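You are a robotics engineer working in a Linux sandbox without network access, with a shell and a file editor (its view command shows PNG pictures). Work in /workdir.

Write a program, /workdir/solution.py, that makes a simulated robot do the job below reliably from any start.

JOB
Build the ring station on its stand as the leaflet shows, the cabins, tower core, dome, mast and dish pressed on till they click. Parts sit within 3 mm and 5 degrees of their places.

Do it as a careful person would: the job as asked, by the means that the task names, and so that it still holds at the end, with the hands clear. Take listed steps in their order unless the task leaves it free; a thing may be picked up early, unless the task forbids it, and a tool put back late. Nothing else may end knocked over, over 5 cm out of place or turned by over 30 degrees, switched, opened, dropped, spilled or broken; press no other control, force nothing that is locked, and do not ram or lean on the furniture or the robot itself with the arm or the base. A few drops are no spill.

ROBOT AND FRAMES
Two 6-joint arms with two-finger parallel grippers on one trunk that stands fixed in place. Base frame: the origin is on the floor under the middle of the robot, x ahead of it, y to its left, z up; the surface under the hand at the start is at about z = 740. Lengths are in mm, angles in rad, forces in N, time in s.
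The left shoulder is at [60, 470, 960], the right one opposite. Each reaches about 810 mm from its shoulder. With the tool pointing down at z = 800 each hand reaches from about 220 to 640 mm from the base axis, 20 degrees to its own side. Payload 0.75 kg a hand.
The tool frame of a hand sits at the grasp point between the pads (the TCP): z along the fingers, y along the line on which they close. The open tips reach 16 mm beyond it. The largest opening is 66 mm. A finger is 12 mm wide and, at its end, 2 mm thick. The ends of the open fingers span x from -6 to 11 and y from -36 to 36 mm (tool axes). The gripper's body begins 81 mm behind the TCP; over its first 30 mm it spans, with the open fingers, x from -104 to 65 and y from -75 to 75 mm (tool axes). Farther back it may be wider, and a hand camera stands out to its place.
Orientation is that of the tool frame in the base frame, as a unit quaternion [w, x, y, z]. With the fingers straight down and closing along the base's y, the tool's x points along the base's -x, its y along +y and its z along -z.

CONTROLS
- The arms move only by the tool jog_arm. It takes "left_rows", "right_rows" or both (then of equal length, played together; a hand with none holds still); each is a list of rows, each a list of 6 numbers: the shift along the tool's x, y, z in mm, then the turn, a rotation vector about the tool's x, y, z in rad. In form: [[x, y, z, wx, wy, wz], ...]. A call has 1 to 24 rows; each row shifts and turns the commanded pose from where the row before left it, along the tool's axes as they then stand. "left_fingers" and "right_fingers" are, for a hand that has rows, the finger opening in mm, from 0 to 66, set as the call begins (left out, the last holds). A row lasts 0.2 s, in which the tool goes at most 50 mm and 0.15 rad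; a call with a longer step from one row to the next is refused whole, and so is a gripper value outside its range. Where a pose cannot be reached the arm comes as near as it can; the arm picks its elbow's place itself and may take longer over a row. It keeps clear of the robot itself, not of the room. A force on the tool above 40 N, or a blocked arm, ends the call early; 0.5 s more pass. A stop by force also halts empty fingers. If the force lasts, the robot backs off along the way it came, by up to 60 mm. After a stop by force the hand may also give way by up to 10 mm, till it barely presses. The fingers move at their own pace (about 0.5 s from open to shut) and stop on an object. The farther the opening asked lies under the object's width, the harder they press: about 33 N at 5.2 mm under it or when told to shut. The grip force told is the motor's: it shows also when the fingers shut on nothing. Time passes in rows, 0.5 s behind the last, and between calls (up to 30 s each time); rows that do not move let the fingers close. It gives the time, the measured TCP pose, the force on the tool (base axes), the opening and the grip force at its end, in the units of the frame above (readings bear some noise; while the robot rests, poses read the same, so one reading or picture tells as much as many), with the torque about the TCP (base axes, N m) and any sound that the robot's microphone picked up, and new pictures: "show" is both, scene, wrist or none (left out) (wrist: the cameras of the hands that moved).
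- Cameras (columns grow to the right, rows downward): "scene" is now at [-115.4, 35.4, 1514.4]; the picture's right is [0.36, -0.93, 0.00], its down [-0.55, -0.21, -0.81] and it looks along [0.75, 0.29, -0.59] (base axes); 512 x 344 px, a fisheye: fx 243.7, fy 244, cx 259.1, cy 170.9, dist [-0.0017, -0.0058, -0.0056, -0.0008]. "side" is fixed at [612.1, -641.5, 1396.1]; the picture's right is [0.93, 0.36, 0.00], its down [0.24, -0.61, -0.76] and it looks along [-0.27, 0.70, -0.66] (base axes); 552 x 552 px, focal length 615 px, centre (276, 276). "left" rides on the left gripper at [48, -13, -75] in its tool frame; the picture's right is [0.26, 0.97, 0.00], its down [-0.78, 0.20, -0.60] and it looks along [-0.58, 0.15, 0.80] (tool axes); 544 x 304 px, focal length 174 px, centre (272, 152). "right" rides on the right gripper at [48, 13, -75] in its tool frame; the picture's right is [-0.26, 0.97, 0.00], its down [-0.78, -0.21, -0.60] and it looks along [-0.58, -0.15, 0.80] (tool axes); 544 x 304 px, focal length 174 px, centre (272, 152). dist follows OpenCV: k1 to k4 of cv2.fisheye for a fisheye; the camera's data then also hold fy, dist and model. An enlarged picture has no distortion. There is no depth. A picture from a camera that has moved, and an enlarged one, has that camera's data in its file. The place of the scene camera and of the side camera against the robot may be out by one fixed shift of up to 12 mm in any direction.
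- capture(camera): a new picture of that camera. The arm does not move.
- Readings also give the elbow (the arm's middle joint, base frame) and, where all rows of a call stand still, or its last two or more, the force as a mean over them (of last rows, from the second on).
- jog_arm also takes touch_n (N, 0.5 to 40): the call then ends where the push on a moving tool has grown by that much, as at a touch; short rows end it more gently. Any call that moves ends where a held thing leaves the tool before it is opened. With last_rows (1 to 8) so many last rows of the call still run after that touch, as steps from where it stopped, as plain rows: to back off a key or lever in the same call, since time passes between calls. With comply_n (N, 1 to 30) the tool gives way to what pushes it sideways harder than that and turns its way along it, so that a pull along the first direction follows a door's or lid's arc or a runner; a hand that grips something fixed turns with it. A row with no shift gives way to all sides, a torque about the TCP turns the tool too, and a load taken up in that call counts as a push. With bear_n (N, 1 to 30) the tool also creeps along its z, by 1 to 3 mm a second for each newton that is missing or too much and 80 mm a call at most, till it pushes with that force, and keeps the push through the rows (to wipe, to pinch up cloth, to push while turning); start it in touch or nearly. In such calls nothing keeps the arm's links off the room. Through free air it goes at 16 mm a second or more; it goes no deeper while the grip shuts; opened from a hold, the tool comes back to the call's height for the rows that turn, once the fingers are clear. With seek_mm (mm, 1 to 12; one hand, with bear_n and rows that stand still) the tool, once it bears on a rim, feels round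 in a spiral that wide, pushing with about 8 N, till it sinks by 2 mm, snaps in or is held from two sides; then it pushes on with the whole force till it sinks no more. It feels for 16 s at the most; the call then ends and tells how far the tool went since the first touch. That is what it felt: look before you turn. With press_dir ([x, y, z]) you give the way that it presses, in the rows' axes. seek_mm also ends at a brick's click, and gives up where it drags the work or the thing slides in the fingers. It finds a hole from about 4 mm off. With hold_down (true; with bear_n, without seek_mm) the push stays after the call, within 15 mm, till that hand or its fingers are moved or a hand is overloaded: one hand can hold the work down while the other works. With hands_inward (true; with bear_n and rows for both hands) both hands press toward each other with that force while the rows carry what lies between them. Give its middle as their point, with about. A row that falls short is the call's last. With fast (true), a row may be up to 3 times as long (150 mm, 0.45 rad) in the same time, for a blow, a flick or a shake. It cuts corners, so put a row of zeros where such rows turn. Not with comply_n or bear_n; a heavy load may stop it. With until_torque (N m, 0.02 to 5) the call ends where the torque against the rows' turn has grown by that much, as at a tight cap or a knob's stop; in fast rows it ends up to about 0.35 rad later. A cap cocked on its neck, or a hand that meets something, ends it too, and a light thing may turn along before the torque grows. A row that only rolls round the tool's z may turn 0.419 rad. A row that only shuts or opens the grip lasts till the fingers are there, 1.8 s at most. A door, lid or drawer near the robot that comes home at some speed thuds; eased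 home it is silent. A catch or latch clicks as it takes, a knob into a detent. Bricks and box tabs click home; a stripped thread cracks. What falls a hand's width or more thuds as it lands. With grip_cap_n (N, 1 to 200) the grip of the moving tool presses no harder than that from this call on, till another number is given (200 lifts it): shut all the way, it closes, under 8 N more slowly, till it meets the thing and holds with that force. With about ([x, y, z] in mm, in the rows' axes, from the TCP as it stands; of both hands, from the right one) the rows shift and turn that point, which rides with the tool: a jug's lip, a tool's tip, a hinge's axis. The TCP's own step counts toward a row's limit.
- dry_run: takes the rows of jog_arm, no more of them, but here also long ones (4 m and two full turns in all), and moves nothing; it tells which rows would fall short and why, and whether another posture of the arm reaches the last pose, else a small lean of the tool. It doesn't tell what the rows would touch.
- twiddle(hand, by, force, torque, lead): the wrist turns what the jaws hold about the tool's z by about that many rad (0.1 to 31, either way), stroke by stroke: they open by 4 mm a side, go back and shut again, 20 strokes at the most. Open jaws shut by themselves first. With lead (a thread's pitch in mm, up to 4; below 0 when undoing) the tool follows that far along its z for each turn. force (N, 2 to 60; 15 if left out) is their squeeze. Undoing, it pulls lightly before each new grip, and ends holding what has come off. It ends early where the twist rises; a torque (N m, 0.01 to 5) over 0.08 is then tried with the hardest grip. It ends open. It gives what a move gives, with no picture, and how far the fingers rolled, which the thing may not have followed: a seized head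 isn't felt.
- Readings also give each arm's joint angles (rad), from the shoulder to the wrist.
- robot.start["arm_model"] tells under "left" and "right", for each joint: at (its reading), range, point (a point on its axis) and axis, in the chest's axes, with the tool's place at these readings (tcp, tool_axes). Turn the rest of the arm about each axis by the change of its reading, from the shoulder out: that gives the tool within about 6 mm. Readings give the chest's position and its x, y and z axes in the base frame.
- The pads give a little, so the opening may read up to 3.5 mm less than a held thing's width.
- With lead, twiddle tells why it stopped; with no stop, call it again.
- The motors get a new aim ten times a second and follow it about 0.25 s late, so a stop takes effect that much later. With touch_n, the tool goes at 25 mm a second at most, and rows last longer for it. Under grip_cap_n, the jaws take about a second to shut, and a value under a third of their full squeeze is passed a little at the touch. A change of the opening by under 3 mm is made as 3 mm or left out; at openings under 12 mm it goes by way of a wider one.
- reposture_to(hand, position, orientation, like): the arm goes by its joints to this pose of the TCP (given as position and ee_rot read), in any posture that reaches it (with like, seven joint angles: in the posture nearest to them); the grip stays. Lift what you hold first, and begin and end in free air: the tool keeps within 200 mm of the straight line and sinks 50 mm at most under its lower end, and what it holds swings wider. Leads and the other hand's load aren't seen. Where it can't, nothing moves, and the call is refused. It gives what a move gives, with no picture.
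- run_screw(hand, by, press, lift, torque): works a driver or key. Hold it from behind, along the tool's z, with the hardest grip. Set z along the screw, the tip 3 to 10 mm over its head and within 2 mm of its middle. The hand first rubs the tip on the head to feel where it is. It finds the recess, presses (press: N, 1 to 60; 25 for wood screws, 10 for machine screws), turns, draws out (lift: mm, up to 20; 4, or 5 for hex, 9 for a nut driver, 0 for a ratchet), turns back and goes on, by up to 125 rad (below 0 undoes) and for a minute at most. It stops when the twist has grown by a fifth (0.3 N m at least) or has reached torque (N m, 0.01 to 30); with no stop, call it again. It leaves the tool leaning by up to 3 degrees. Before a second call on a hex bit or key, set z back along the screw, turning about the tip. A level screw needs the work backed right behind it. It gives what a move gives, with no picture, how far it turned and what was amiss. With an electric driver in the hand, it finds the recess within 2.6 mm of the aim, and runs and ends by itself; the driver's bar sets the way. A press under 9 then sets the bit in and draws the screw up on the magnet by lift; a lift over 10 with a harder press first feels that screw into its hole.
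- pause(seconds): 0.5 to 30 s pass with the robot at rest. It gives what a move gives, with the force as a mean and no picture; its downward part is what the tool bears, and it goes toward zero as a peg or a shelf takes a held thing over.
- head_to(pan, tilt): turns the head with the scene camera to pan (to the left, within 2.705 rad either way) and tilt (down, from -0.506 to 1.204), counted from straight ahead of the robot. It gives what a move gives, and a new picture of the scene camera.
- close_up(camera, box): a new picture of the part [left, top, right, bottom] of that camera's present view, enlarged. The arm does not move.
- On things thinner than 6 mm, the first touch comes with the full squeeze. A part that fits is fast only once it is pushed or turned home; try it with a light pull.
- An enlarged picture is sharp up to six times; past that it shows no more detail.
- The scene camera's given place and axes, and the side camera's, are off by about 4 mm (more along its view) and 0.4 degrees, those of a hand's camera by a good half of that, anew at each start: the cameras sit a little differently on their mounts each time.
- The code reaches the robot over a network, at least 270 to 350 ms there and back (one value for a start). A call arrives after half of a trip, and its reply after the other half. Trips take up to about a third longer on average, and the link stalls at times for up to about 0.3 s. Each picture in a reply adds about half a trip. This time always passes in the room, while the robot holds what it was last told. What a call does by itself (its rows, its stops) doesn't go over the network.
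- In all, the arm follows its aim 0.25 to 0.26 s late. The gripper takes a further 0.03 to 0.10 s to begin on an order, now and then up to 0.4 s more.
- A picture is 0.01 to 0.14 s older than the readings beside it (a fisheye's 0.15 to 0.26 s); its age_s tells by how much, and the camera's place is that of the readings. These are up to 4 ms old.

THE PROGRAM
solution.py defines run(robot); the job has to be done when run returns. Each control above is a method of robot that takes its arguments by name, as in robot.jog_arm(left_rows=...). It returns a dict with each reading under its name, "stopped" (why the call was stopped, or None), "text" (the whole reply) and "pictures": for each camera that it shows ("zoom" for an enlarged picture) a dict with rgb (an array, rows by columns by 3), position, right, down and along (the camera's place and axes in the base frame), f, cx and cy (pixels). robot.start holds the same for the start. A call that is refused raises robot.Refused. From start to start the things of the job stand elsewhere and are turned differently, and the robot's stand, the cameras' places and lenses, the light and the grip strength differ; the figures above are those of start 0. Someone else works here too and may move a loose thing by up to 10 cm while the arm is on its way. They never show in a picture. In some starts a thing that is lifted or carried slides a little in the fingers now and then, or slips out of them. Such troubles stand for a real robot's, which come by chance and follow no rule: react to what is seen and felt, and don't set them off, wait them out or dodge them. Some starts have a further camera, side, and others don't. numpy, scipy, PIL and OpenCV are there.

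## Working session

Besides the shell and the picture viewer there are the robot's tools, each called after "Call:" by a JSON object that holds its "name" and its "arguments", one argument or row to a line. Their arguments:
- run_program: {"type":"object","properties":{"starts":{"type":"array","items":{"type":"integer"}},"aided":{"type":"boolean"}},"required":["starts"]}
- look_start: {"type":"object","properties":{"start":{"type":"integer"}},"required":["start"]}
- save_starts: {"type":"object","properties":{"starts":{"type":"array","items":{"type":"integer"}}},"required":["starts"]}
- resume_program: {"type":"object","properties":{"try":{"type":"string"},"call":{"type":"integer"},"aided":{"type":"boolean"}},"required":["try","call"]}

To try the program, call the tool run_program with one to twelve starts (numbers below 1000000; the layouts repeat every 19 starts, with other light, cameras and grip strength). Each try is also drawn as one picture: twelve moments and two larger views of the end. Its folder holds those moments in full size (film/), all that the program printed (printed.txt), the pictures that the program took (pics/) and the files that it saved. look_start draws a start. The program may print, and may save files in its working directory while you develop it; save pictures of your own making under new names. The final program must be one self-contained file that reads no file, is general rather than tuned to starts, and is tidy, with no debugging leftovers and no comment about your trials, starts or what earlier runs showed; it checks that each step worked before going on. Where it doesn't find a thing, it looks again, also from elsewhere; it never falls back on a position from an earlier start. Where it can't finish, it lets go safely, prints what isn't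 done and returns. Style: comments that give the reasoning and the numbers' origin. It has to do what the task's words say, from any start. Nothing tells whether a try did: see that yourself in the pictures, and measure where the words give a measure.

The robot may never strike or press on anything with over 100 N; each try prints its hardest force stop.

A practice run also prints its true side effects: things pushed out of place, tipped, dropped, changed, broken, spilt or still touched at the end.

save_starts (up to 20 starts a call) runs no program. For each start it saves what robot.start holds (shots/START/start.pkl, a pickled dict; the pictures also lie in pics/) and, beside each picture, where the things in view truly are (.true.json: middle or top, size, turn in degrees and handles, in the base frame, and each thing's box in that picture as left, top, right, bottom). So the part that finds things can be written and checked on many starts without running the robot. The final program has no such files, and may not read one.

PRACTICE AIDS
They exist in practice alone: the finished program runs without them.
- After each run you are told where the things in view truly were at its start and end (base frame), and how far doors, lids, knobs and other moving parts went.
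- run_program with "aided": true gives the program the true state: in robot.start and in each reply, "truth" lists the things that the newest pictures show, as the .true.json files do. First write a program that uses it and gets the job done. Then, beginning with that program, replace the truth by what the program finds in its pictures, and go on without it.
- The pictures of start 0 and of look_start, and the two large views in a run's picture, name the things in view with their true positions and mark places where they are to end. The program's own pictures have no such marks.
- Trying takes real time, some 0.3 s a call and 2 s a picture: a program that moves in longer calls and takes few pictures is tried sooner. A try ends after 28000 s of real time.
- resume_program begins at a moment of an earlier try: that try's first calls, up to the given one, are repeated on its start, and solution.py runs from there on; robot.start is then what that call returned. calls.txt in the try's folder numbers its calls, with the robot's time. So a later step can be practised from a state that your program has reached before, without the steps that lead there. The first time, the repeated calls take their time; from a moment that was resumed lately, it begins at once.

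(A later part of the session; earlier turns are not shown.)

```bash
cd /workdir && ls && wc -l src/*.py dev/*.py && cat src/a_geo.py src/b_models.py
```

```text
__pycache__
dev
lg.py
mont.py
pics
runs
shots
showtruth.py
solution.py
src
start0
   190 src/a_geo.py
   118 src/b_models.py
   282 src/c_vis.py
   236 src/d_arm.py
   272 src/e_scene.py
   249 src/f_plan.py
   147 src/g_job.py
   206 src/h_build.py
    45 dev/base0.py
    74 dev/base1.py
    29 dev/calib_fit.py
    27 dev/calib_obs.py
    28 dev/col.py
    38 dev/collect.py
    36 dev/devrun.py
    39 dev/dims.py
    22 dev/dims2.py
    34 dev/dv.py
    39 dev/fake.py
    47 dev/fit0.py
   263 dev/geo.py
    33 dev/kin.py
    12 dev/kp.py
     8 dev/lag.py
     9 dev/lag2.py
    91 dev/models.py
    19 dev/rec.py
    18 dev/t_dbg.py
    15 dev/t_dbg2.py
    19 dev/t_fit.py
    15 dev/t_mos.py
    24 dev/t_plan.py
    13 dev/t_sur.py
    17 dev/t_tray.py
  2714 total
from functools import lru_cache

import numpy as np
import cv2
from scipy.optimize import least_squares
from scipy.spatial.transform import Rotation

cv2.setNumThreads(1)

# ---------------------------------------------------------------------------------------------
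# Poses (4 x 4 matrices, mm and rad)
# ---------------------------------------------------------------------------------------------

inv = np.linalg.inv
norm = np.linalg.norm
rad = np.radians
PI = np.pi
EYE = np.eye(3)
UP = np.array([0., 0., 1.])


def turn(v):
    return cv2.Rodrigues(np.array(v, float))[0]


def turn_of(R):
    return Rotation.from_matrix(R[:3, :3]).as_rotvec()


def pose(R=EYE, p=(0, 0, 0)):
    T = np.eye(4)
    T[:3, :3], T[:3, 3] = R, p
    return T


def shift(x, y, z):
    return pose(EYE, (x, y, z))


def about_x(a):
    return pose(turn([a, 0, 0]))


def about_y(a):
    return pose(turn([0, a, 0]))


def about_z(a):
    return pose(turn([0, 0, a]))


def carry(T, P):
    return np.asarray(P, float) @ T[:3, :3].T + T[:3, 3]


def unit(v):
    return v / np.maximum(norm(v, axis=-1, keepdims=True), 1e-12)


def nudge(T, d):
    """T after the shift d[:3] and the turn d[3:] in its own frame."""
    return T @ pose(turn(d[3:]), d[:3])


def apart(A, B):
    """The shift and turn, in A's frame, that lead from A to B."""
    D = inv(A) @ B
    return np.r_[D[:3, 3], turn_of(D)]


def angle(a, b):
    return np.arctan2(norm(np.cross(a, b)), np.dot(a, b))


def doubt(T, mm, degrees, axes=EYE):
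    """The covariance of a nudge of T, from standard deviations along and about the given axes."""
    R = np.kron(np.eye(2), T[:3, :3].T @ axes)
    return R @ np.diag(np.r_[np.ones(3) * mm, np.ones(3) * rad(degrees)] ** 2) @ R.T


def doubt_from(T, source, mm, degrees):
    """The covariance of a nudge of T that comes from shifts of the pose source and turns about it."""
    X = inv(T) @ source
    A = np.kron(np.eye(2), X[:3, :3])
    A[:3, 3:] = np.cross(X[:3, 3], X[:3, :3].T).T
    return A @ doubt(pose(), mm, degrees) @ A.T


# ---------------------------------------------------------------------------------------------
# Solids
# ---------------------------------------------------------------------------------------------

class Shape:
    """A solid as its edges and its triangles.

    An edge is two points and the normals of the two faces that meet there. A sharp edge shows
    whenever one of these faces does, a smooth one only where it is part of the outline.
    paint numbers each edge's colour in TINTS; 0 stands for any colour."""

    def __init__(self, ends=(), normals=(), sharp=(), tris=(), paint=0):
        self.ends = np.array(ends, float).reshape(-1, 2, 3)
        self.normals = np.array(normals, float).reshape(-1, 2, 3)
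        self.sharp = np.array(sharp, bool)
        self.tris = np.array(tris, float).reshape(-1, 3, 3)
        self.paint = np.zeros(len(self.ends), int) + paint

    def __add__(self, o):
        return Shape(np.r_[self.ends, o.ends], np.r_[self.normals, o.normals], np.r_[self.sharp, o.sharp],
                     np.r_[self.tris, o.tris], np.r_[self.paint, o.paint])

    def at(self, T):
        return Shape(carry(T, self.ends), self.normals @ T[:3, :3].T, self.sharp, carry(T, self.tris), self.paint)

    def painted(self, paint):
        return Shape(self.ends, self.normals, self.sharp, self.tris, paint)

    def without(self, drop):
        """Less the edges whose middle points drop() picks: seams inside a flush joint."""
        keep = ~drop(self.ends.mean(1))
        return Shape(self.ends[keep], self.normals[keep], self.sharp[keep], self.tris, self.paint[keep])

    def skin(self, step):
        """Points all over the surface, about step apart."""
        out = []
        for a, b, c in self.tris:
            n = int(max(norm(b - a), norm(c - a), norm(c - b)) / step * 1.5) + 1
            i, j = np.nonzero(np.add.outer(np.arange(n + 1), np.arange(n + 1)) <= n)
            out.append(a + np.outer(i / n, b - a) + np.outer(j / n, c - a))
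        P = np.concatenate(out)
        return P[np.unique(np.round(P / step), axis=0, return_index=True)[1]]


def join(shapes):
    return sum(shapes, Shape())


def loft(rings, sharp_rings, cap=None):
    """The skin over closed polygons of equal count, anticlockwise and listed upward."""
    V = np.array(rings, float)
    W = np.roll(V, -1, 1)
    N = unit(np.cross(W[1:] - V[:-1], V[1:] - W[:-1]))
    n = V.shape[1]
    ends, normals, sharp = [], [], []
    around = [np.tile(-UP, (n, 1)), *N, np.tile(UP, (n, 1))]
    for i in range(len(V)):
        ends += zip(V[i], W[i])
        normals += zip(around[i], around[i + 1])
        sharp += [i in sharp_rings] * n
    for i in range(len(N)):
        if np.abs(N[i][:, 2]).min() < .999:
            before = np.roll(N[i], 1, 0)
            ends += zip(V[i], V[i + 1])
            normals += zip(before, N[i])
            sharp += list((before * N[i]).sum(1) < .8)
    sides = np.r_[np.stack([V[:-1], W[:-1], W[1:]], 2), np.stack([V[:-1], W[1:], V[1:]], 2)]
    cap = np.array(cap or [(0, k, k + 1) for k in range(1, n - 1)])
    return Shape(ends, normals, sharp, np.r_[sides.reshape(-1, 3, 3), V[0][cap[:, ::-1]], V[-1][cap]])


def circle(r, z, n=40):
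    a = np.arange(n) * 2 * PI / n
    r = r * 2 / (1 + np.cos(PI / n))        # the polygon straddles the true circle
    return np.c_[r * np.cos(a), r * np.sin(a), np.full(n, z)]


def rectangle(x0, x1, y0, y1, z):
    return [(x0, y0, z), (x1, y0, z), (x1, y1, z), (x0, y1, z)]


def lathe(profile, n=40, smooth=()):
    """A turned part from its (radius, height) outline; the rings in smooth are no creases."""
    return loft([circle(r, z, n) for r, z in profile], set(range(len(profile))) - set(smooth))


def prism(outline, z0, z1, cap=None):
    return loft([[(x, y, z) for x, y in outline] for z in (z0, z1)], {0, 1}, cap)


def block(x0, x1, y0, y1, z0, z1):
    return loft([rectangle(x0, x1, y0, y1, z) for z in (z0, z1)], {0, 1})


def mark(outline, normal=UP):
    """A closed line on a face: a window, a printed cell, the mouth of a hole."""
    P = np.array(outline, float)
    return Shape(list(zip(P, np.roll(P, -1, 0))), [(normal, normal)] * len(P), [True] * len(P))


def wall_mark(x0, x1, z0, z1, y):
    return mark([(x0, y, z0), (x1, y, z0), (x1, y, z1), (x0, y, z1)], (0, np.sign(y), 0))
from a_geo import *

# A colour as log(red / blue) and log(green / sqrt(red blue)), which shade leaves alone, and how far
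# each may stray with the light and the camera's cast.
GREY, WHITE, ORANGE, BLUE, RED, YELLOW, NAVY, SLATE = range(1, 9)
TINTS = {GREY: (-.1, 0, .27, .12), WHITE: (0, 0, .25, .12), ORANGE: (1.55, .1, .7, .22), BLUE: (-1.35, 0, .6, .25),
         RED: (1.2, -.5, .8, .3), YELLOW: (1.5, .52, .75, .22), NAVY: (-.6, -.17, .6, .14), SLATE: (-.42, .04, .25, .12)}
#DEV
import sys; sys.path.insert(0, '/workdir/src')
def m_stand(p):
    zt=p['zt'];z0=zt-p['th'];a=p['aw'];hub=p['hub'];x0,x1,w=p['x0'],p['x1'],p['pw']
    xa=np.sqrt(hub**2-a*a)
    arm=prism([(xa,-a),(x0,-a),(x0,a),(xa,a)],z0,zt)
    arm=arm.without(lambda m:(m[:,0]>x0-.01)|((m[:,0]<xa+.01)&(np.abs(m[:,1])<a-.01)))
    pad=prism([(x0,-w),(x1,-w),(x1,w),(x0,w),(x0,a),(x0,-a)],zt-p['pth'],zt)
    pad=pad.without(lambda m:(m[:,0]<x0+.01)&(np.abs(m[:,1])<a-.01))
    peg=lathe([(p['pr'],zt),(p['pr'],p['pz']),(p['pr']-p['pc'],p['ptop'])],16)
    arm=arm+pad+join(peg.at(shift(p['px'],s*p['py'],0)) for s in(1,-1))
    s0,s1,sw,sz=p['s0'],p['s1'],p['sw'],p['sz']
    slot=block(s0,s1,-sw,sw,zt,sz)+mark(rectangle(p['m0'],p['m1'],-p['mw'],p['mw'],sz))
    H=lathe([(hub,z0),(hub,zt)],64).without(lambda m:np.abs(m[:,:2]).min(1)<a)
    return (join(arm.at(about_z(k*PI/2)) for k in range(4))+slot+slot.at(about_z(PI))+H
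        +lathe([(p['cr'],zt),(p['cr'],p['ctop']-p['cc']),(p['cr']-p['cc'],p['ctop'])],24)
        +lathe([(p['dr'],0),(p['dr'],p['dh'])],64)).painted(GREY)
def m_segment(p):
    ri,ro,A,h=p['ri'],p['ro'],p['A']/80,p['h'];n=20
    a=np.linspace(-A,A,n+1)
    out=[(ro*np.cos(t),ro*np.sin(t)) for t in a]+[(ri*np.cos(t),ri*np.sin(t)) for t in a[::-1]]
    cap=[t for k in range(n) for t in((k,k+1,2*n-k),(k,2*n-k,2*n+1-k))]
    S=prism(out,0,h,cap)
    for s in(1,-1): S=S+mark(circle(p['hr'],h,20)+[p['hx'],s*p['hy'],0])+mark(circle(p['hr'],0,20)+[p['hx'],s*p['hy'],0],-UP)
    for k in(-1.5,-.5,.5,1.5):
        S=S+mark(rectangle(p['w0'],p['w1'],-p['ww'],p['ww'],h)).at(about_z(k*p['wp']/80))
    return S.at(shift(-80,0,0)).painted(WHITE)
def m_cabin(p):
    S=block(-p['l'],p['l'],-p['w'],p['w'],0,p['h'])
    for k in(-1,0,1):
        for s in(1,-1): S=S+wall_mark(k*p['wp']-p['ww'],k*p['wp']+p['ww'],p['w0'],p['w1'],s*(p['w']+.1))
    stud=lathe([(p['sr'],p['h']),(p['sr'],p['top'])],12)
    return (S+join(stud.at(shift(i*p['sx'],j*p['sy'],0)) for i in(-1.5,-.5,.5,1.5) for j in(-.5,.5))).painted(ORANGE)
def m_core(p):
    r,g,c=p['r'],p['g'],p['c']
    pr=[(r,0)]
    for z in(p['g1'],p['g2']): pr+=[(r,z-p['gw']),(g,z-p['gw']+c),(g,z+p['gw']-c),(r,z+p['gw'])]
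    pr+=[(r,p['h']),(p['pr'],p['h']),(p['pr'],p['top']-p['pc']),(p['pr']-p['pc'],p['top'])]
    return (lathe(pr,32)+mark(circle(p['hr'],0),-UP)).painted(GREY)
def m_deck(p):
    r,h=p['r'],p['h']
    return (lathe([(r-p['c'],0),(r,p['c']),(r,p['z1']),(p['r2'],h)],48,smooth=[1,3])+mark(circle(p['hr'],h))+mark(circle(p['hr'],0),-UP)).painted(BLUE)
def m_dome(p):
    a=np.linspace(0,p['amax']/10,9)
    pr=[(p['r'],0)]+[(p['r']*np.cos(t),p['z1']+p['b']*np.sin(t)) for t in a]
    return (lathe(pr,36,smooth=range(1,10))+mark(circle(p['hr'],p['h'],20))+mark(circle(p['br'],0),-UP)).painted(WHITE)
def m_mast(p):
    c=p['c']
    return lathe([(p['br']-c,0),(p['br'],c),(p['br'],p['z1']),(p['fr'],p['z1']),(p['fr'],p['z2']),(p['r'],p['z3']),(p['r'],p['z4']),(p['r2'],p['z5']),(p['tr'],p['z5']),(p['tr'],p['top']-c),(p['tr']-c,p['top'])],24,smooth=[6]).painted(RED)
def m_dish(p):
    return lathe([(p['hr'],0),(p['hr'],p['z1']),(p['r'],p['z2']),(p['r'],p['top']),(p['ri'],p['top']),(2,p['zb']),(p['pr'],p['zb']),(p['pr'],p['pt'])],36,smooth=[5,6]).painted(YELLOW)
def m_panel(p):
    w,t=p['w'],p['t']
    S=block(-w,w,-t,t,p['z0'],p['top'])
    for s in(1,-1):
        for i in(-.5,.5):
            for j in(-1.5,-.5,.5,1.5):
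                x=i*p['cx'];z=p['cz']+j*p['cp'];S=S+wall_mark(x-p['cw'],x+p['cw'],z-p['ch'],z+p['ch'],s*(t+.1))
    return S.painted(NAVY)+block(-p['tw'],p['tw'],-p['tt'],p['tt'],0,p['z0']).painted(GREY)
def m_tray(p):
    x,y,w,h,f=p['x'],p['y'],p['w'],p['h'],5
    S=block(-x,x,-y,y,0,h);S=Shape(S.ends,S.normals,S.sharp,block(-x,x,-y,y,0,f).tris)
    return S+Shape(tris=join([block(-x,w-x,-y,y,0,h),block(x-w,x,-y,y,0,h),block(-x,x,-y,w-y,0,h),block(-x,x,y-w,y,0,h)]).tris)
def m_ring_tray(p): return m_tray(p).painted(SLATE)
def m_tower_tray(p):
    S=m_tray(p)
    for k in 'abc': S=S+lathe([(p[k+'r'],5),(p[k+'r'],p[k+'h'])],16).at(shift(p[k+'x'],p[k+'y'],0))
    S=S+block(-p['mw'],p['mw'],-p['mw'],p['mw'],5,p['mh']).at(shift(p['mx'],p['my'],0))
    for s in(1,-1): S=S+block(-p['pt'],p['pt'],-p['pw'],p['pw'],5,p['ph']).at(shift(p['px'],s*p['py'],0))
    return S.painted(SLATE)
def m_leaflet(p):
    w,b=p['w'],p['b'];N=(-1,0,0)
    S=block(0,4,-w,w,0,p['h'])
    def box(y0,y1,z0,z1): return mark([(-.1,y0,z0),(-.1,y1,z0),(-.1,y1,z1),(-.1,y0,z1)],N)
    S=S+box(b-w,p['y1'],b,p['z1'])+box(p['y2'],w-b,b,p['z1'])
    return S.at(about_y(p['lean']/100))
PAR=dict(
 ring_tray=dict(x=140,y=119.5,w=3,h=9),
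 tower_tray=dict(x=130,y=99.5,w=3,h=9,ax=26,ay=50.5,ar=4.7,ah=14.5,bx=-69,by=56,br=4.7,bh=13.5,cx=-69,cy=-57,cr=2.3,ch=11,mx=-84,my=0,mw=8,mh=17,px=97,py=45,pt=7.5,pw=15.6,ph=17.5),
 leaflet=dict(w=212,h=310,b=8.3,y1=-52.5,y2=100.3,z1=96,lean=52.4),
 stand=dict(zt=48,th=7.55,pth=7.5,aw=8,hub=22,x0=68.15,x1=90.3,pw=22.75,pr=2.45,ptop=67,pz=65.8,pc=1.2,px=80,py=12,s0=34.1,s1=61.85,sw=5.85,sz=60,m0=37.3,m1=58.7,mw=2.6,cr=4.93,ctop=62,cc=1.2,dr=60,dh=9),
 segment=dict(ri=72.2,ro=89.1,A=60.6,h=9.5,hr=2.7,hx=65.2,hy=48.08,w0=77.4,w1=84.2,ww=5.4,wp=16.7),
 cabin=dict(l=20.75,w=9.85,h=17.55,wp=12,ww=3,w0=8.3,w1=13.2,sr=2.4,top=19.2,sx=8,sy=8),
 core=dict(r=14,g=13,c=1,g1=10.5,g2=33.5,gw=2.5,h=44,pr=4.93,top=63,pc=1.2,hr=6.2),
 deck=dict(r=25,h=10,z1=8,r2=22,hr=6.2,c=1),
 dome=dict(r=17,z1=10,b=14,amax=13.8,h=23.5,hr=3.2,br=6.2),
 mast=dict(br=2.4,c=.9,z1=9,fr=7,z2=11,r=4.8,z3=13,z4=31,r2=3.8,z5=35,tr=2.4,top=42),
 dish=dict(hr=7,z1=7,r=18,z2=14,top=18,ri=16.7,zb=11,pr=1.3,pt=17),
 panel=dict(w=16,t=2,z0=20,top=76,tw=10.7,tt=1.5,cx=14.35,cz=48.15,cp=13.66,cw=6.6,ch=6.1))
MK=dict(ring_tray=m_ring_tray,tower_tray=m_tower_tray,leaflet=m_leaflet,stand=m_stand,segment=m_segment,cabin=m_cabin,core=m_core,deck=m_deck,dome=m_dome,mast=m_mast,dish=m_dish,panel=m_panel)
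SHAPES={k:MK[k](PAR[k]) for k in MK}
#END
# The head camera resolves about a millimetre, so studs and grooves only blur its matches.
SKETCHES = dict(SHAPES,
                cabin=SHAPES['cabin'].without(lambda m: (m[:, 2] > 17) & (np.abs(m[:, :2]) < (18, 8)).all(1)),
                core=(lathe([(14, 0), (14, 44), (4.9, 44), (4.9, 63)], 32) + mark(circle(6.2, 0), -UP)).painted(GREY),
                mast=lathe([(2.4, 0), (2.4, 9), (7, 9), (4.8, 13), (4.8, 34), (2.4, 35), (2.4, 42)], 16, range(7)).painted(RED))


def fingers(opening):
    """The two fingers in the tool's frame; only their tapering ends have edges to be fitted."""
    out = Shape()
    for side in (1, -1):
        def section(x0, x1, y0, y1, z):
            return rectangle(x0, x1, *sorted((side * (y0 + opening / 2), side * (y1 + opening / 2))), z)
        knee = section(-19.5, 19.3, 4.9, 24.2, -37)
        end = loft([knee, section(-1.1, 8.4, 0, 2.4, 15.6)], ()).without(lambda m: m[:, 2] < -36)
        end.sharp[:] = False
        root = loft([section(-19, 19, 8, 28, -81), section(-19, 25, 8, 29, -58), section(-17, 22.5, 8, 29, -48), knee], ())
        out = out + end + Shape(tris=root.tris)
    return out
```

```bash
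cd /workdir && cat src/d_arm.py
```

```text
from c_vis import *

# ---------------------------------------------------------------------------------------------
# The arms
# ---------------------------------------------------------------------------------------------

# Link lengths and joint ranges as robot.start["arm_model"] gives them. The upper arm is cranked.
UPPER, CRANK, FORE, HAND = np.hypot(300, 60), np.arctan2(60, 300), 300., 199.7
LOW = np.array([-3.05, -1.81, .2, -3.05, .2, -3.05])       # the wrist's pitch stays off its dead point at 0
HIGH = np.array([3.05, 1.22, 3.1, 3.05, 2.19, 3.05])
STRETCH = 594.      # farthest from the shoulder that the wrist is sent; the arm is straight at 606
DOWN = pose(np.diag([-1., 1., -1.]))
TIP = np.array([3.65, 0., 15.6])       # the middle of the fingers' ends in the tool's frame
# How far each joint's lag strays from its usual value, and how far it lands from where it is sent (rad).
SLACK_DOUBT = np.array([1.5, 6, 3, 1.5, 2, 2]) * 1e-3
LANDING = np.array([.3, .8, .5, .7, .7, 1]) * 1e-3
JOINT_SETS = [[j for j in range(6) if k >> j & 1] for k in range(1, 64)]


def spin(a, i, j):
    """Rotation matrices for an array of angles, turning axis i toward axis j."""
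    R = np.tile(EYE, np.shape(a) + (1, 1))
    R[..., i, i] = R[..., j, j] = np.cos(a)
    R[..., j, i] = np.sin(a)
    R[..., i, j] = -np.sin(a)
    return R


class Trouble(Exception):
    """A step didn't go as planned; the caller looks again and tries anew."""


class Arm:
    """One arm with its hand and camera.

    The motors' readings are off by a fixed angle in each joint, which calibration finds. Poses
    here are true ones; q and aim are the joint angles as read and as last commanded."""

    def __init__(self, robot, name):
        self.robot, self.name = robot, name
        self.side = 1 if name == 'right' else -1
        self.shoulder = np.array([60., -470. * self.side, 960.])
        self.offset, self.reach = np.zeros(6), np.zeros(3)
        self.note(robot.start)
        self.aim = self.q
        self.lens = View(robot.start['pictures'][name])
        self.eye_read = inv(self.forward(self.q)) @ self.lens.camera
        self.eye = self.eye_read
        self.parked, self.held = False, None

    def forward(self, q):
        s = self.side
        A = spin(s * q[0], 0, 1)
        F = A @ spin(q[1] + q[2], 2, 0)
        R = F @ spin(s * q[3], 0, 1) @ spin(q[4], 2, 0) @ spin(s * q[5], 0, 1)
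        return pose(R, self.shoulder + UPPER * (A @ spin(q[1] + CRANK, 2, 0))[:, 2] + FORE * F[:, 2] + HAND * R[:, 2])

    def inverse(self, T):
        """The joint angles, elbow up, for a pose or an array of poses; stretched out where too far."""
        s = self.side
        w = T[..., :3, 3] - HAND * T[..., :3, 2] - self.shoulder
        d = norm(w, axis=-1)
        yaw = np.arctan2(w[..., 1], w[..., 0])
        bend = np.arccos(np.clip((d * d - UPPER ** 2 - FORE ** 2) / (2 * UPPER * FORE), -1, 1))
        lean = np.arccos(w[..., 2] / d) - np.arctan2(FORE * np.sin(bend), UPPER + FORE * np.cos(bend))
        M = spin(-lean - bend, 2, 0) @ spin(-yaw, 0, 1) @ T[..., :3, :3]
        return np.stack([s * yaw, lean - CRANK, bend + CRANK, s * np.arctan2(M[..., 1, 2], M[..., 0, 2]),
                         np.arccos(np.clip(M[..., 2, 2], -1, 1)), s * np.arctan2(M[..., 2, 1], -M[..., 2, 0])], -1)

    def tool(self, q=None):
        return self.forward((self.q if q is None else q) + self.offset) @ shift(*self.reach)

    def joints_for(self, T):
        return self.inverse(T @ shift(*-self.reach)) - self.offset

    def strain(self, T):
        """How awkward poses are for this arm: 0 when easy, infinite when out of reach."""
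        q = self.joints_for(T)
        bend = q[..., 2] - CRANK - .015
        d = np.sqrt(UPPER ** 2 + FORE ** 2 + 2 * UPPER * FORE * np.cos(np.maximum(bend, 0)))
        room = (np.minimum(q - LOW, HIGH - q) * (1, 2.5, 1, 1, 1, 1)).min(-1)       # the shoulder needs the least spare
        cost = (np.maximum(d - 555, 0) / 25) ** 2 + (np.maximum(.35 - room, 0) / .15) ** 2 + .3 * q[..., 3] ** 2
        return np.where((d < STRETCH) & (room > .08) & (np.abs(q[..., 3]) < 2), cost, np.inf)

    def note(self, reply):
        """Takes in a reply's readings. The joints are told to 1 mrad; the position sharpens them."""
        q = np.array(reply[self.name + '_joint angles'])[[0, 1, 3, 4, 5, 6]]
        p = self.forward(q)[:3, 3]
        J = np.array([self.forward(q + d)[:3, 3] - p for d in np.eye(6) * 1e-4]).T * 1e4
        self.q = q + J.T @ np.linalg.solve(J @ J.T + 1e4 * EYE, reply[self.name + '_position'] - p)
        self.opening = reply[self.name + '_opening']
        self.force = np.array(reply[self.name + '_wrist_force'])
        self.reply = reply

    def jog(self, rows, opening=None, **how):
        args = {self.name + '_rows': [[float(x) for x in row] for row in rows]}
        if opening is not None:
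            args[self.name + '_fingers'] = float(np.clip(opening, 0, 66))
        self.note(self.robot.jog_arm(show='none', **args, **how))
        return self.reply

    def within_reach(self, T):
        """T, drawn toward the shoulder if the arm would be overstretched."""
        w = T[:3, 3] - HAND * T[:3, 2] - self.shoulder
        return shift(*-unit(w) * max(0, norm(w) - STRETCH + 12)) @ T

    def jacobian(self, point):
        """How a point of the tool moves and how the tool turns (base axes) with each joint."""
        T = self.tool()
        return np.array([np.r_[carry(U, point) - carry(T, point), turn_of(U @ inv(T))]
                         for U in (self.tool(self.q + d) for d in np.eye(6) * 1e-4)]).T * 1e4

    def lag(self, q):
        """Friction and weight leave each joint off its command: by the first row when it last moved
        down its scale, by the second when up. Measured in free air; the shoulder's grows with reach."""
        r = UPPER * np.sin(q[1] + CRANK) + FORE * np.sin(q[1] + q[2])
        return np.array([[2.8, .073 * r, 11, 2, 4, 3], [-2.8, .027 * (r - 290), .5, -2, -1.5, -4]]) * 1e-3

    def lead(self, q, aim, goal):
        """The command that takes the joints from q, held by aim, to goal."""
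        step, now = goal - q, q - aim
        here, there = (np.where(step > 0, *self.lag(a)[::-1]) for a in (q, goal))
        # A joint that already trails about as expected just goes on; the others first take up their slack.
        lag = there + np.where(np.abs(now - here) < SLACK_DOUBT, now - here, 0)
        return np.where(np.abs(step) > 2e-5, goal - lag, aim)

    def command(self, aim):
        """An absolute move. Unlike a jog it leaves no drift in the command, so the fine work is done by it."""
        T = self.forward(aim)
        x, y, z, w = Rotation.from_matrix(T[:3, :3]).as_quat()
        try:
            self.note(self.robot.reposture_to(hand=self.name, position=T[:3, 3].tolist(), orientation=[w, x, y, z],
                                              like=np.insert(aim, 2, 0).tolist()))
        except self.robot.Refused as refusal:
            raise Trouble(f'a move was refused ({refusal})')
        self.aim = aim
        self.check()

    def check(self):
        if self.reply['stopped']:
            self.lose_aim()
            raise Trouble(self.reply['stopped'])

    def lose_aim(self):
        """After a call that moved the command by itself, the readings are all that tells of it."""
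        self.aim = self.q - self.lag(self.q).mean(0)

    def follow(self, stops, pace=40., opening=None, **how):
        """Runs through the joint angles in stops at pace mm a row, easing in and out."""
        aims, q = [self.aim], self.q
        for stop in stops:
            aims += [self.lead(q, aims[-1], q + (stop - q) * .1)]
            aims += [self.lead(q + (stop - q) * .1, aims[-1], stop)]
            q = stop
        fine = np.concatenate([np.linspace(a, b, 10, endpoint=False) for a, b in zip(aims, aims[1:])] + [aims[-1:]])
        poses = [self.forward(q) for q in fine]
        steps = np.array([apart(A, B) for A, B in zip(poses, poses[1:])])
        run = np.r_[0, np.cumsum(np.maximum(norm(steps[:, :3], axis=1) / pace, norm(steps[:, 3:], axis=1) / .13))]
        n = int(run[-1] + 1)
        shares = np.minimum(np.minimum(np.arange(1, n + 3), np.arange(n + 2, 0, -1)), 2.5) if n > 3 else np.ones(n)
        at = np.r_[0, np.cumsum(shares)] / shares.sum() * run[-1]
        path = np.array([np.interp(at, run, column) for column in fine.T]).T
        rows = [apart(self.forward(a), self.forward(b)) for a, b in zip(path, path[1:])]
        for first in range(0, len(rows), 24):
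            self.jog(rows[first:first + 24], opening, **how)
            self.check()
        self.aim = path[-1]
        if norm(self.forward(self.q)[:3, 3] - self.forward(self.aim)[:3, 3]) > 60:
            self.lose_aim()
            raise Trouble('the arm fell short')

    def line(self, T, pace=15., **how):
        """A straight move."""
        A = self.tool()
        d = apart(A, T)
        n = int(norm(d[:3]) / 15) + 1
        self.follow([self.joints_for(nudge(A, d * (k + 1) / n)) for k in range(n)], pace, **how)

    def rise(self, mm, pace=15., **how):
        self.line(self.within_reach(shift(0, 0, mm) @ self.tool()), pace, **how)

    def miss(self, T, point):
        """What the point (tool frame) and the tool's orientation lack of T, in base axes."""
        now = self.tool()
        return np.r_[carry(T, point) - carry(now, point), turn_of(T @ inv(now))]

    def settle(self, T, point, within, tries=5):
        """Corrects by the readings until the six parts of the miss are within these bounds.

        Every joint that moves lands a little off, more so after turning back, so each correction
        uses the set of joints that promises the least remaining error."""
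        for _ in range(tries):
            e = self.miss(T, point) / within
            if e @ e < 1:
                return
            J = self.jacobian(point) / np.array(within)[:, None]
            best = e @ e, None
            for chosen in JOINT_SETS:
                dq = np.zeros(6)
                dq[chosen] = np.linalg.solve(J[:, chosen].T @ J[:, chosen] + np.eye(len(chosen)) * 1e3, J[:, chosen].T @ e)
                aim = self.lead(self.q, self.aim, self.q + dq)
                scatter = LANDING * (dq != 0) + .12 * np.abs(aim - self.aim - dq)
                best = min(best, (((J @ dq - e) ** 2).sum() + ((J * scatter) ** 2).sum(), aim), key=lambda b: b[0])
            if best[1] is None:
                return
            self.command(best[1])

    def grip(self, opening, **how):
        self.jog([[0] * 6] * 2, opening, **how)

    def zoom(self, points, border=1.25):
        """An enlarged picture that takes in these points."""
        size = np.array([self.lens.w, self.lens.h], float)
        uv = np.clip(self.lens.pixel(carry(inv(self.tool() @ self.eye), points)), 0, size)
        half = size / 2 * np.clip((np.ptp(uv, axis=0) * border / size).max(), 1 / 6, 1)
        middle = np.clip((uv.min(0) + uv.max(0)) / 2, half, size - half)
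        view = View(self.robot.close_up(camera=self.name, box=np.r_[middle - half, middle + half].tolist())['pictures']['zoom'])
        view.q = self.inverse(view.camera @ inv(self.eye_read))
        view.tool = self.tool(view.q)
        return view.variant(view.tool @ self.eye)

    def look(self, points, border=1.25):
        view = self.zoom(points, border)
        return view.variant(cover=[(fingers(self.opening), view.tool)])

    def find_eye(self):
        """The camera sits some mm off its nominal place; the open fingertips in its picture tell how."""
        tips = [TIP + (0, y, z) for y in (-42, 42) for z in (0, -20)]
        view = self.zoom(carry(self.tool(), tips)).variant(self.eye_read)
        shape, T = fingers(self.opening), pose()
        for _ in range(3):
            fit = Fit(shape, [view], pose(), doubt(pose(), 3, .02), T)
            T = fit.T
        if fit.match < .6:
            raise Trouble('the fingertips are not clear in the picture')
        self.eye = inv(T) @ self.eye_read
```

```bash
cd /workdir && cat src/c_vis.py
```

```text
from b_models import *

# ---------------------------------------------------------------------------------------------
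# Fitting a known solid to pictures by its edges
# ---------------------------------------------------------------------------------------------


class View:
    """An undistorted picture, its lens, and where its camera stood."""

    def __init__(self, data):
        self.rgb = data['rgb']
        self.h, self.w = self.rgb.shape[:2]
        self.f, self.c = float(data['f']), np.array([data['cx'], data['cy']], float) - .5
        R = Rotation.from_matrix(np.c_[data['right'], data['down'], data['along']]).as_matrix()
        self.camera = pose(R, data['position'])
        self.cover = np.zeros((0, 3, 3))       # triangles (camera frame) that may hide what is fitted
        self.kept = {}

    def variant(self, camera=None, cover=()):
        """The same picture, with its camera given in another frame or with more things in the way."""
        v = object.__new__(View)
        v.__dict__.update(self.__dict__)
        v.camera = self.camera if camera is None else camera
        v.cover = np.concatenate([self.cover] + [carry(inv(v.camera) @ T, shape.tris) for shape, T in cover])
        return v

    def with_picture(self, rgb, f, c):
        v = self.variant()
        v.rgb, (v.h, v.w), v.f, v.c, v.kept = rgb, rgb.shape[:2], f, c, {}
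        return v

    def around(self, point, radius):
        """The piece of the picture that shows everything within radius mm of a point."""
        r = radius * self.f / norm(point - self.camera[:3, 3]) + 12
        u = self.project(point)
        lo = np.clip(u - r, 0, (self.w - 24, self.h - 24)).astype(int)
        hi = np.maximum(u + r, lo + 24).astype(int)
        return self.with_picture(self.rgb[lo[1]:hi[1], lo[0]:hi[0]], self.f, self.c - lo)

    def pixel(self, C):
        return C[..., :2] / np.maximum(C[..., 2:], 1.) * self.f + self.c

    def project(self, P):
        return self.pixel(carry(inv(self.camera), P))

    def on_level(self, uv, z):
        """The points at height z that these pixels show."""
        uv = np.asarray(uv, float)
        ray = np.concatenate([(uv - self.c) / self.f, np.ones_like(uv[..., :1])], -1) @ self.camera[:3, :3].T
        return self.camera[:3, 3] + ray * (z - self.camera[2, 3]) / ray[..., 2:]

    def silhouette(self, shape, T):
        mask = np.zeros((self.h, self.w), np.uint8)
        for corners in self.project(carry(T, shape.tris)):
            cv2.fillConvexPoly(mask, np.round(corners * 8).astype(np.int32), 1, shift=3)
        return mask

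    def once(self, key, make):
        if key not in self.kept:
            self.kept[key] = make()

    def slopes(self, blur):
        def make():
            I = cv2.GaussianBlur(self.rgb.astype(np.float32), (0, 0), blur)
            level = cv2.blur(I, (int(20 * blur),) * 2) + 40      # contrast counts alike in light and shade
            return [cv2.Sobel(I, cv2.CV_32F, a, 1 - a, scale=1 / 8) / level for a in (1, 0)]
        return self.once(('slopes', blur), make)

    def chroma(self):
        def make():
            L = np.log(cv2.GaussianBlur(self.rgb.astype(np.float32), (0, 0), 1) + 8)
            return L[..., 0] - L[..., 2], L[..., 1] - (L[..., 0] + L[..., 2]) / 2
        return self.once('chroma', make)

    def likeness(self, paint):
        """For each pixel, from 0 to 1, how well it has that colour."""
        def make():
            (a, b), (a0, b0, da, db) = self.chroma(), TINTS[paint]
            return 1 / (1 + (((a - a0) / da) ** 2 + ((b - b0) / db) ** 2) ** 2)
        return self.once(('likeness', paint), make)

    def edge_map(self, paint, way):
        """At a quarter of the size: how much there is an edge with that colour behind it.

        way counts the edge's outward normal in sixteenths of a turn; from 16 on, either side will do."""
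        def plain():
            gx, gy = self.slopes(1.5)
            g = norm(gx * c + gy * s, axis=2) - 1.5 * norm(gy * c - gx * s, axis=2)
            return np.maximum(g, 0) / (np.maximum(g, 0) + .02)

        def make():
            g = self.once(('plain', way % 8), plain)
            if paint:
                like = self.likeness(paint)
                g = g * (.25 + .75 * np.max([np.roll(like, (round(d * s), round(d * c)), (0, 1))
                                             for d in ((3,) if way < 16 else (3, -3))], 0))
            g = cv2.dilate(g.astype(np.float32), np.ones((6, 6)))
            return cv2.resize(g, (self.w // 4, self.h // 4), interpolation=cv2.INTER_AREA)
        c, s = np.float32([np.cos(way * PI / 8), np.sin(way * PI / 8)])
        return self.once(('map', paint, way), make)


def hidden(P, tris):
    """Which of the points (camera frame) lie behind one of the triangles."""
    out = np.zeros(len(P), bool)
    N = np.cross(tris[:, 1] - tris[:, 0], tris[:, 2] - tris[:, 0])
    D = (N * tris[:, 0]).sum(1)
    keep = (D < -1e-9) & (tris[:, :, 2].min(1) > 1)
    tris, N, D = tris[keep], N[keep], D[keep]
    uv = (P[:, :2] / P[:, 2:]).astype(np.float32)
    tv = (tris[:, :, :2] / tris[:, :, 2:]).astype(np.float32)
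    lo, hi = tv.min(1), tv.max(1)
    i, j = np.nonzero((uv[:, :1] >= lo[:, 0]) & (uv[:, :1] <= hi[:, 0]) &
                      (uv[:, 1:] >= lo[:, 1]) & (uv[:, 1:] <= hi[:, 1]))
    a = tv[j] - uv[i, None]
    b = np.roll(a, -1, 1)
    inside = (a[..., 0] * b[..., 1] - a[..., 1] * b[..., 0] <= 0).all(1)
    i, j = i[inside], j[inside]
    out[i[((N[j] * P[i]).sum(1) - D[j]) / norm(N[j], axis=1) < -.1]] = True
    return out


class Contour:
    """Points along the edges that a view should show of a shape at T."""

    def __init__(self, shape, T, view, most=500):
        self.view, self.T = view, inv(view.camera) @ T
        R = self.T[:3, :3]
        E = carry(self.T, shape.ends)
        front = (shape.normals @ R.T * E.mean(1)[:, None]).sum(2) < 0
        outline = front[:, 0] != front[:, 1]
        uv = view.pixel(E)
        use = np.nonzero((outline | shape.sharp & front.any(1)) & (E[:, :, 2].min(1) > 5) &
                         (uv.max(1) > 0).all(1) & (uv.min(1) < (view.w, view.h)).all(1))[0]
        run = np.r_[0, np.cumsum(np.minimum(norm(uv[use, 1] - uv[use, 0], axis=1), 2000))]
        s = np.arange(1, run[-1], max(2.5, run[-1] / most))
        k = np.searchsorted(run, s, 'right') - 1
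        e, t = use[k], (s - run[k]) / (run[k + 1] - run[k])
        D = shape.ends[e, 1] - shape.ends[e, 0]
        P = shape.ends[e, 0] + t[:, None] * D
        C = carry(self.T, P)
        u = view.pixel(C)
        ok = (u > 3).all(1) & (u < (view.w - 4, view.h - 4)).all(1)
        ok[ok] = ~hidden(C[ok], np.r_[carry(self.T, shape.tris), view.cover])
        self.share = ok.mean() if len(ok) else 0.
        e, D, self.P, self.C, self.u = e[ok], D[ok], P[ok], C[ok], u[ok]
        self.edge, self.part = e, t[ok]
        self.outline, self.paint = outline[e], shape.paint[e]
        d = unit(view.pixel(self.C + .01 * unit(D) @ R.T) - self.u)
        n = np.c_[-d[:, 1], d[:, 0]]
        outward = view.pixel(self.C + .01 * shape.normals[e].sum(1) @ R.T) - self.u
        self.n = n * np.where((outward * n).sum(1, keepdims=True) < 0, -1, 1)

    def pull(self):
        """How the points move along their normals (pixels) with a nudge of the shape."""
        z = self.C[:, 2:]
        g = np.c_[self.n, -(self.n * self.C[:, :2]).sum(1, keepdims=True) / z] * self.view.f / z @ self.T[:3, :3]
        return np.c_[g, np.cross(self.P, g)]

    def steps(self, reach, blur):
        """The colour steps that lie on the normals: the offsets searched, and each step's place and strength."""
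        step = blur / 2
        t = np.arange(-np.ceil(reach / step) - 1, np.ceil(reach / step) + 2) * step
        line = self.u[:, None] + t[:, None] * self.n[:, None]
        along = np.c_[self.n[:, 1], -self.n[:, 0]][:, None]
        X, Y = (sum(sample(g, line + s * blur * along) for s in (-1.5, 0, 1.5)) / 3 for g in self.view.slopes(blur))
        nx, ny = self.n.T[:, :, None, None]
        g, skew = norm(X * nx + Y * ny, axis=2), norm(X * ny - Y * nx, axis=2)
        a, b, c = g[:, :-2], g[:, 1:-1], g[:, 2:]
        peak = (b > a) & (b >= c)
        place = t[1:-1] + step * .5 * (a - c) / np.minimum(a - 2 * b + c, -1e-9) * peak
        strength = np.maximum(b - 2 * skew[:, 1:-1], 0) * blur * peak
        strength = strength / (strength + .02) * (strength > .005)
        # Glare can take a part's colour away, so the wrong colour inside only weakens an outline.
        for paint in set(self.paint) - {0}:
            i = (self.paint == paint) & self.outline
            if i.any():
                inside = line[i, 1:-1] - (1 + 1.5 * blur) * self.n[i, None]
                strength[i] *= .4 + .6 * sample(self.view.likeness(paint), inside)
        return t[1:-1], place, strength


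def sample(image, uv):
    return cv2.remap(image, uv.astype(np.float32), None, cv2.INTER_LINEAR)


def sweep(shape, T, view, reach):
    """Slides the shape's picture by up to reach pixels; gives the best match's score and pose."""
    c = Contour(shape, T, view, 300)
    if len(c.u) < 10:
        return 0., T
    r = int(reach / 4) + 1
    ways = np.round(np.arctan2(c.n[:, 1], c.n[:, 0]) / (PI / 8)).astype(int) % 16
    ways = np.where(c.outline, ways, 16 + ways % 8)
    maps = {key: np.pad(view.edge_map(*key), r + 1) for key in set(zip(c.paint, ways))}
    S = np.zeros((2 * r + 1, 2 * r + 1), np.float32)
    for (x, y), paint, way in zip((c.u // 4).astype(int) + 1, c.paint, ways):
        S += maps[paint, way][y:y + 2 * r + 1, x:x + 2 * r + 1]
    y, x = np.unravel_index(S.argmax(), S.shape)
    middle = c.C.mean(0)
    move = np.array([x - r, y - r, 0]) * 4 / view.f * middle[2]
    return S.max() / (len(c.u) + 10), shift(*view.camera[:3, :3] @ move) @ T


class Fit:
    """The pose of a shape that best explains some views, beginning at start and drawn toward prior.

    T is the pose and cov its covariance; match is the share of the expected edges that were found,
    and rim that share for the outline alone."""

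    # Search length (pixels), blur, number of starts, and the widths within which edges count.
    ROUNDS = [(20, 2., 24, (7, 5, 3.5, 2.5)), (12, 1.4, 24, (3.5, 2.5, 1.7)), (7, 1., 16, (2, 1.4, 1)), (4, 1., 1, (1, .8))]

    def __init__(self, shape, views, prior, cov, start=None, first=0):
        self.T, self.cov = prior if start is None else start, cov
        self.match = self.rim = self.count = self.score = 0
        dice = np.random.default_rng(0)
        for reach, blur, starts, widths in self.ROUNDS[first:]:
            seen = [c for c in (Contour(shape, self.T, v) for v in views) if len(c.u) >= 8]
            if not seen:
                self.match = self.rim = 0
                return
            J = np.concatenate([c.pull() for c in seen])
            found = [c.steps(reach, blur) for c in seen]
            t, place, strength = found[0][0], *(np.concatenate([f[k] for f in found]) for k in (1, 2))
            # Neighbouring points err alike, so a view counts as 40 points, each good to
            # 0.3 pixel in the picture and 0.12 mm in the model.
            worth = np.concatenate([np.full(len(c.u), min(1, 40 / len(c.u))) for c in seen])
            noise = .3 ** 2 + np.concatenate([.12 * c.view.f / c.C[:, 2] for c in seen]) ** 2
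            JJ = (J[:, :, None] * J[:, None]).reshape(-1, 36)
            W, home, rows = inv(cov), apart(self.T, prior), np.arange(len(J))
            X = dice.multivariate_normal(np.zeros(6), inv(W + JJ.mean(0).reshape(6, 6) * 40 / reach ** 2), starts)
            X[0] = 0
            for w in widths:
                bell = np.exp(-.5 * (np.subtract.outer(t, t) / w) ** 2)
                L = strength ** 2 @ bell
                target = (strength ** 2 * place) @ bell / (L + 1e-12)
                for _ in range(5):
                    k = np.clip(np.round((X @ J.T - t[0]) / (t[1] - t[0])).astype(int), 0, len(t) - 1)
                    like = L[rows, k]
                    weight = like / (like + .05) * worth / (noise + w * w / 9)
                    H = (weight @ JJ).reshape(-1, 6, 6) + W
                    X = np.linalg.solve(H, ((weight * target[rows, k]) @ J + W @ home)[..., None])[..., 0]
            score = 4 * np.log1p(like / .05) @ worth - .5 * np.einsum('ki,ij,kj->k', X - home, W, X - home)
            best = score.argmax()
            self.T, self.cov, self.score = nudge(self.T, X[best]), inv(H[best]), score[best]
            near = np.abs(place - (J @ X[best])[:, None]) < .7 + np.sqrt(noise)[:, None]
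            hit, outline = np.minimum((strength * near).max(1) * 2.5, 1), np.concatenate([c.outline for c in seen])
            self.match, self.rim, self.count = hit.mean(), hit[outline].sum() / (outline.sum() + 1), len(J)


def locate(shape, view, T, cov, mm, turns=(0,)):
    """The best fit within about mm of T, trying it turned about the vertical by each of turns."""
    middle = carry(T, shape.ends.mean((0, 1)))
    reach = min(mm * view.f / norm(middle - view.camera[:3, 3]), 300)
    tries = [sweep(shape, shift(*middle) @ about_z(a) @ shift(*-middle) @ T, view, reach) for a in turns]
    fits = []
    for _, found in sorted(tries, key=lambda t: -t[0])[:3]:
        # The sweep keeps the distance; sliding along the line of sight restores the height instead.
        there = carry(found @ inv(T), middle)
        found = shift(*np.clip(view.on_level(view.project(there), middle[2]) - there, -mm, mm)) @ found
        fits.append(Fit(shape, [view], found, cov))
    return max(fits, key=lambda f: f.score)


def mosaic(pictures, f=1000.):
    """One large view from enlarged pictures that one camera took without moving."""
    views = [View(p) for p in pictures]
    corners = np.array([(np.array(p) - v.c) / v.f * f for v in views for p in ((0, 0), (v.w - 1, v.h - 1))])
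    c = -corners.min(0)
    size = tuple((corners.max(0) + c).astype(int))
    total, weight = 0, 1e-6
    for v in views:
        k = f / v.f
        A = np.c_[np.eye(2) * k, c - k * v.c]
        # Each picture has its own exposure; a wide blend keeps the seams from looking like edges.
        rim = np.minimum.outer(*(np.minimum(np.arange(n), np.arange(n)[::-1]) for n in (v.h, v.w))).astype(np.float32)
        w = cv2.warpAffine(rim, A, size)[..., None] ** 2
        total, weight = total + w * cv2.warpAffine(v.rgb, A, size, flags=cv2.INTER_CUBIC), weight + w
    return views[0].with_picture((total / weight).astype(np.uint8), f, c)
```

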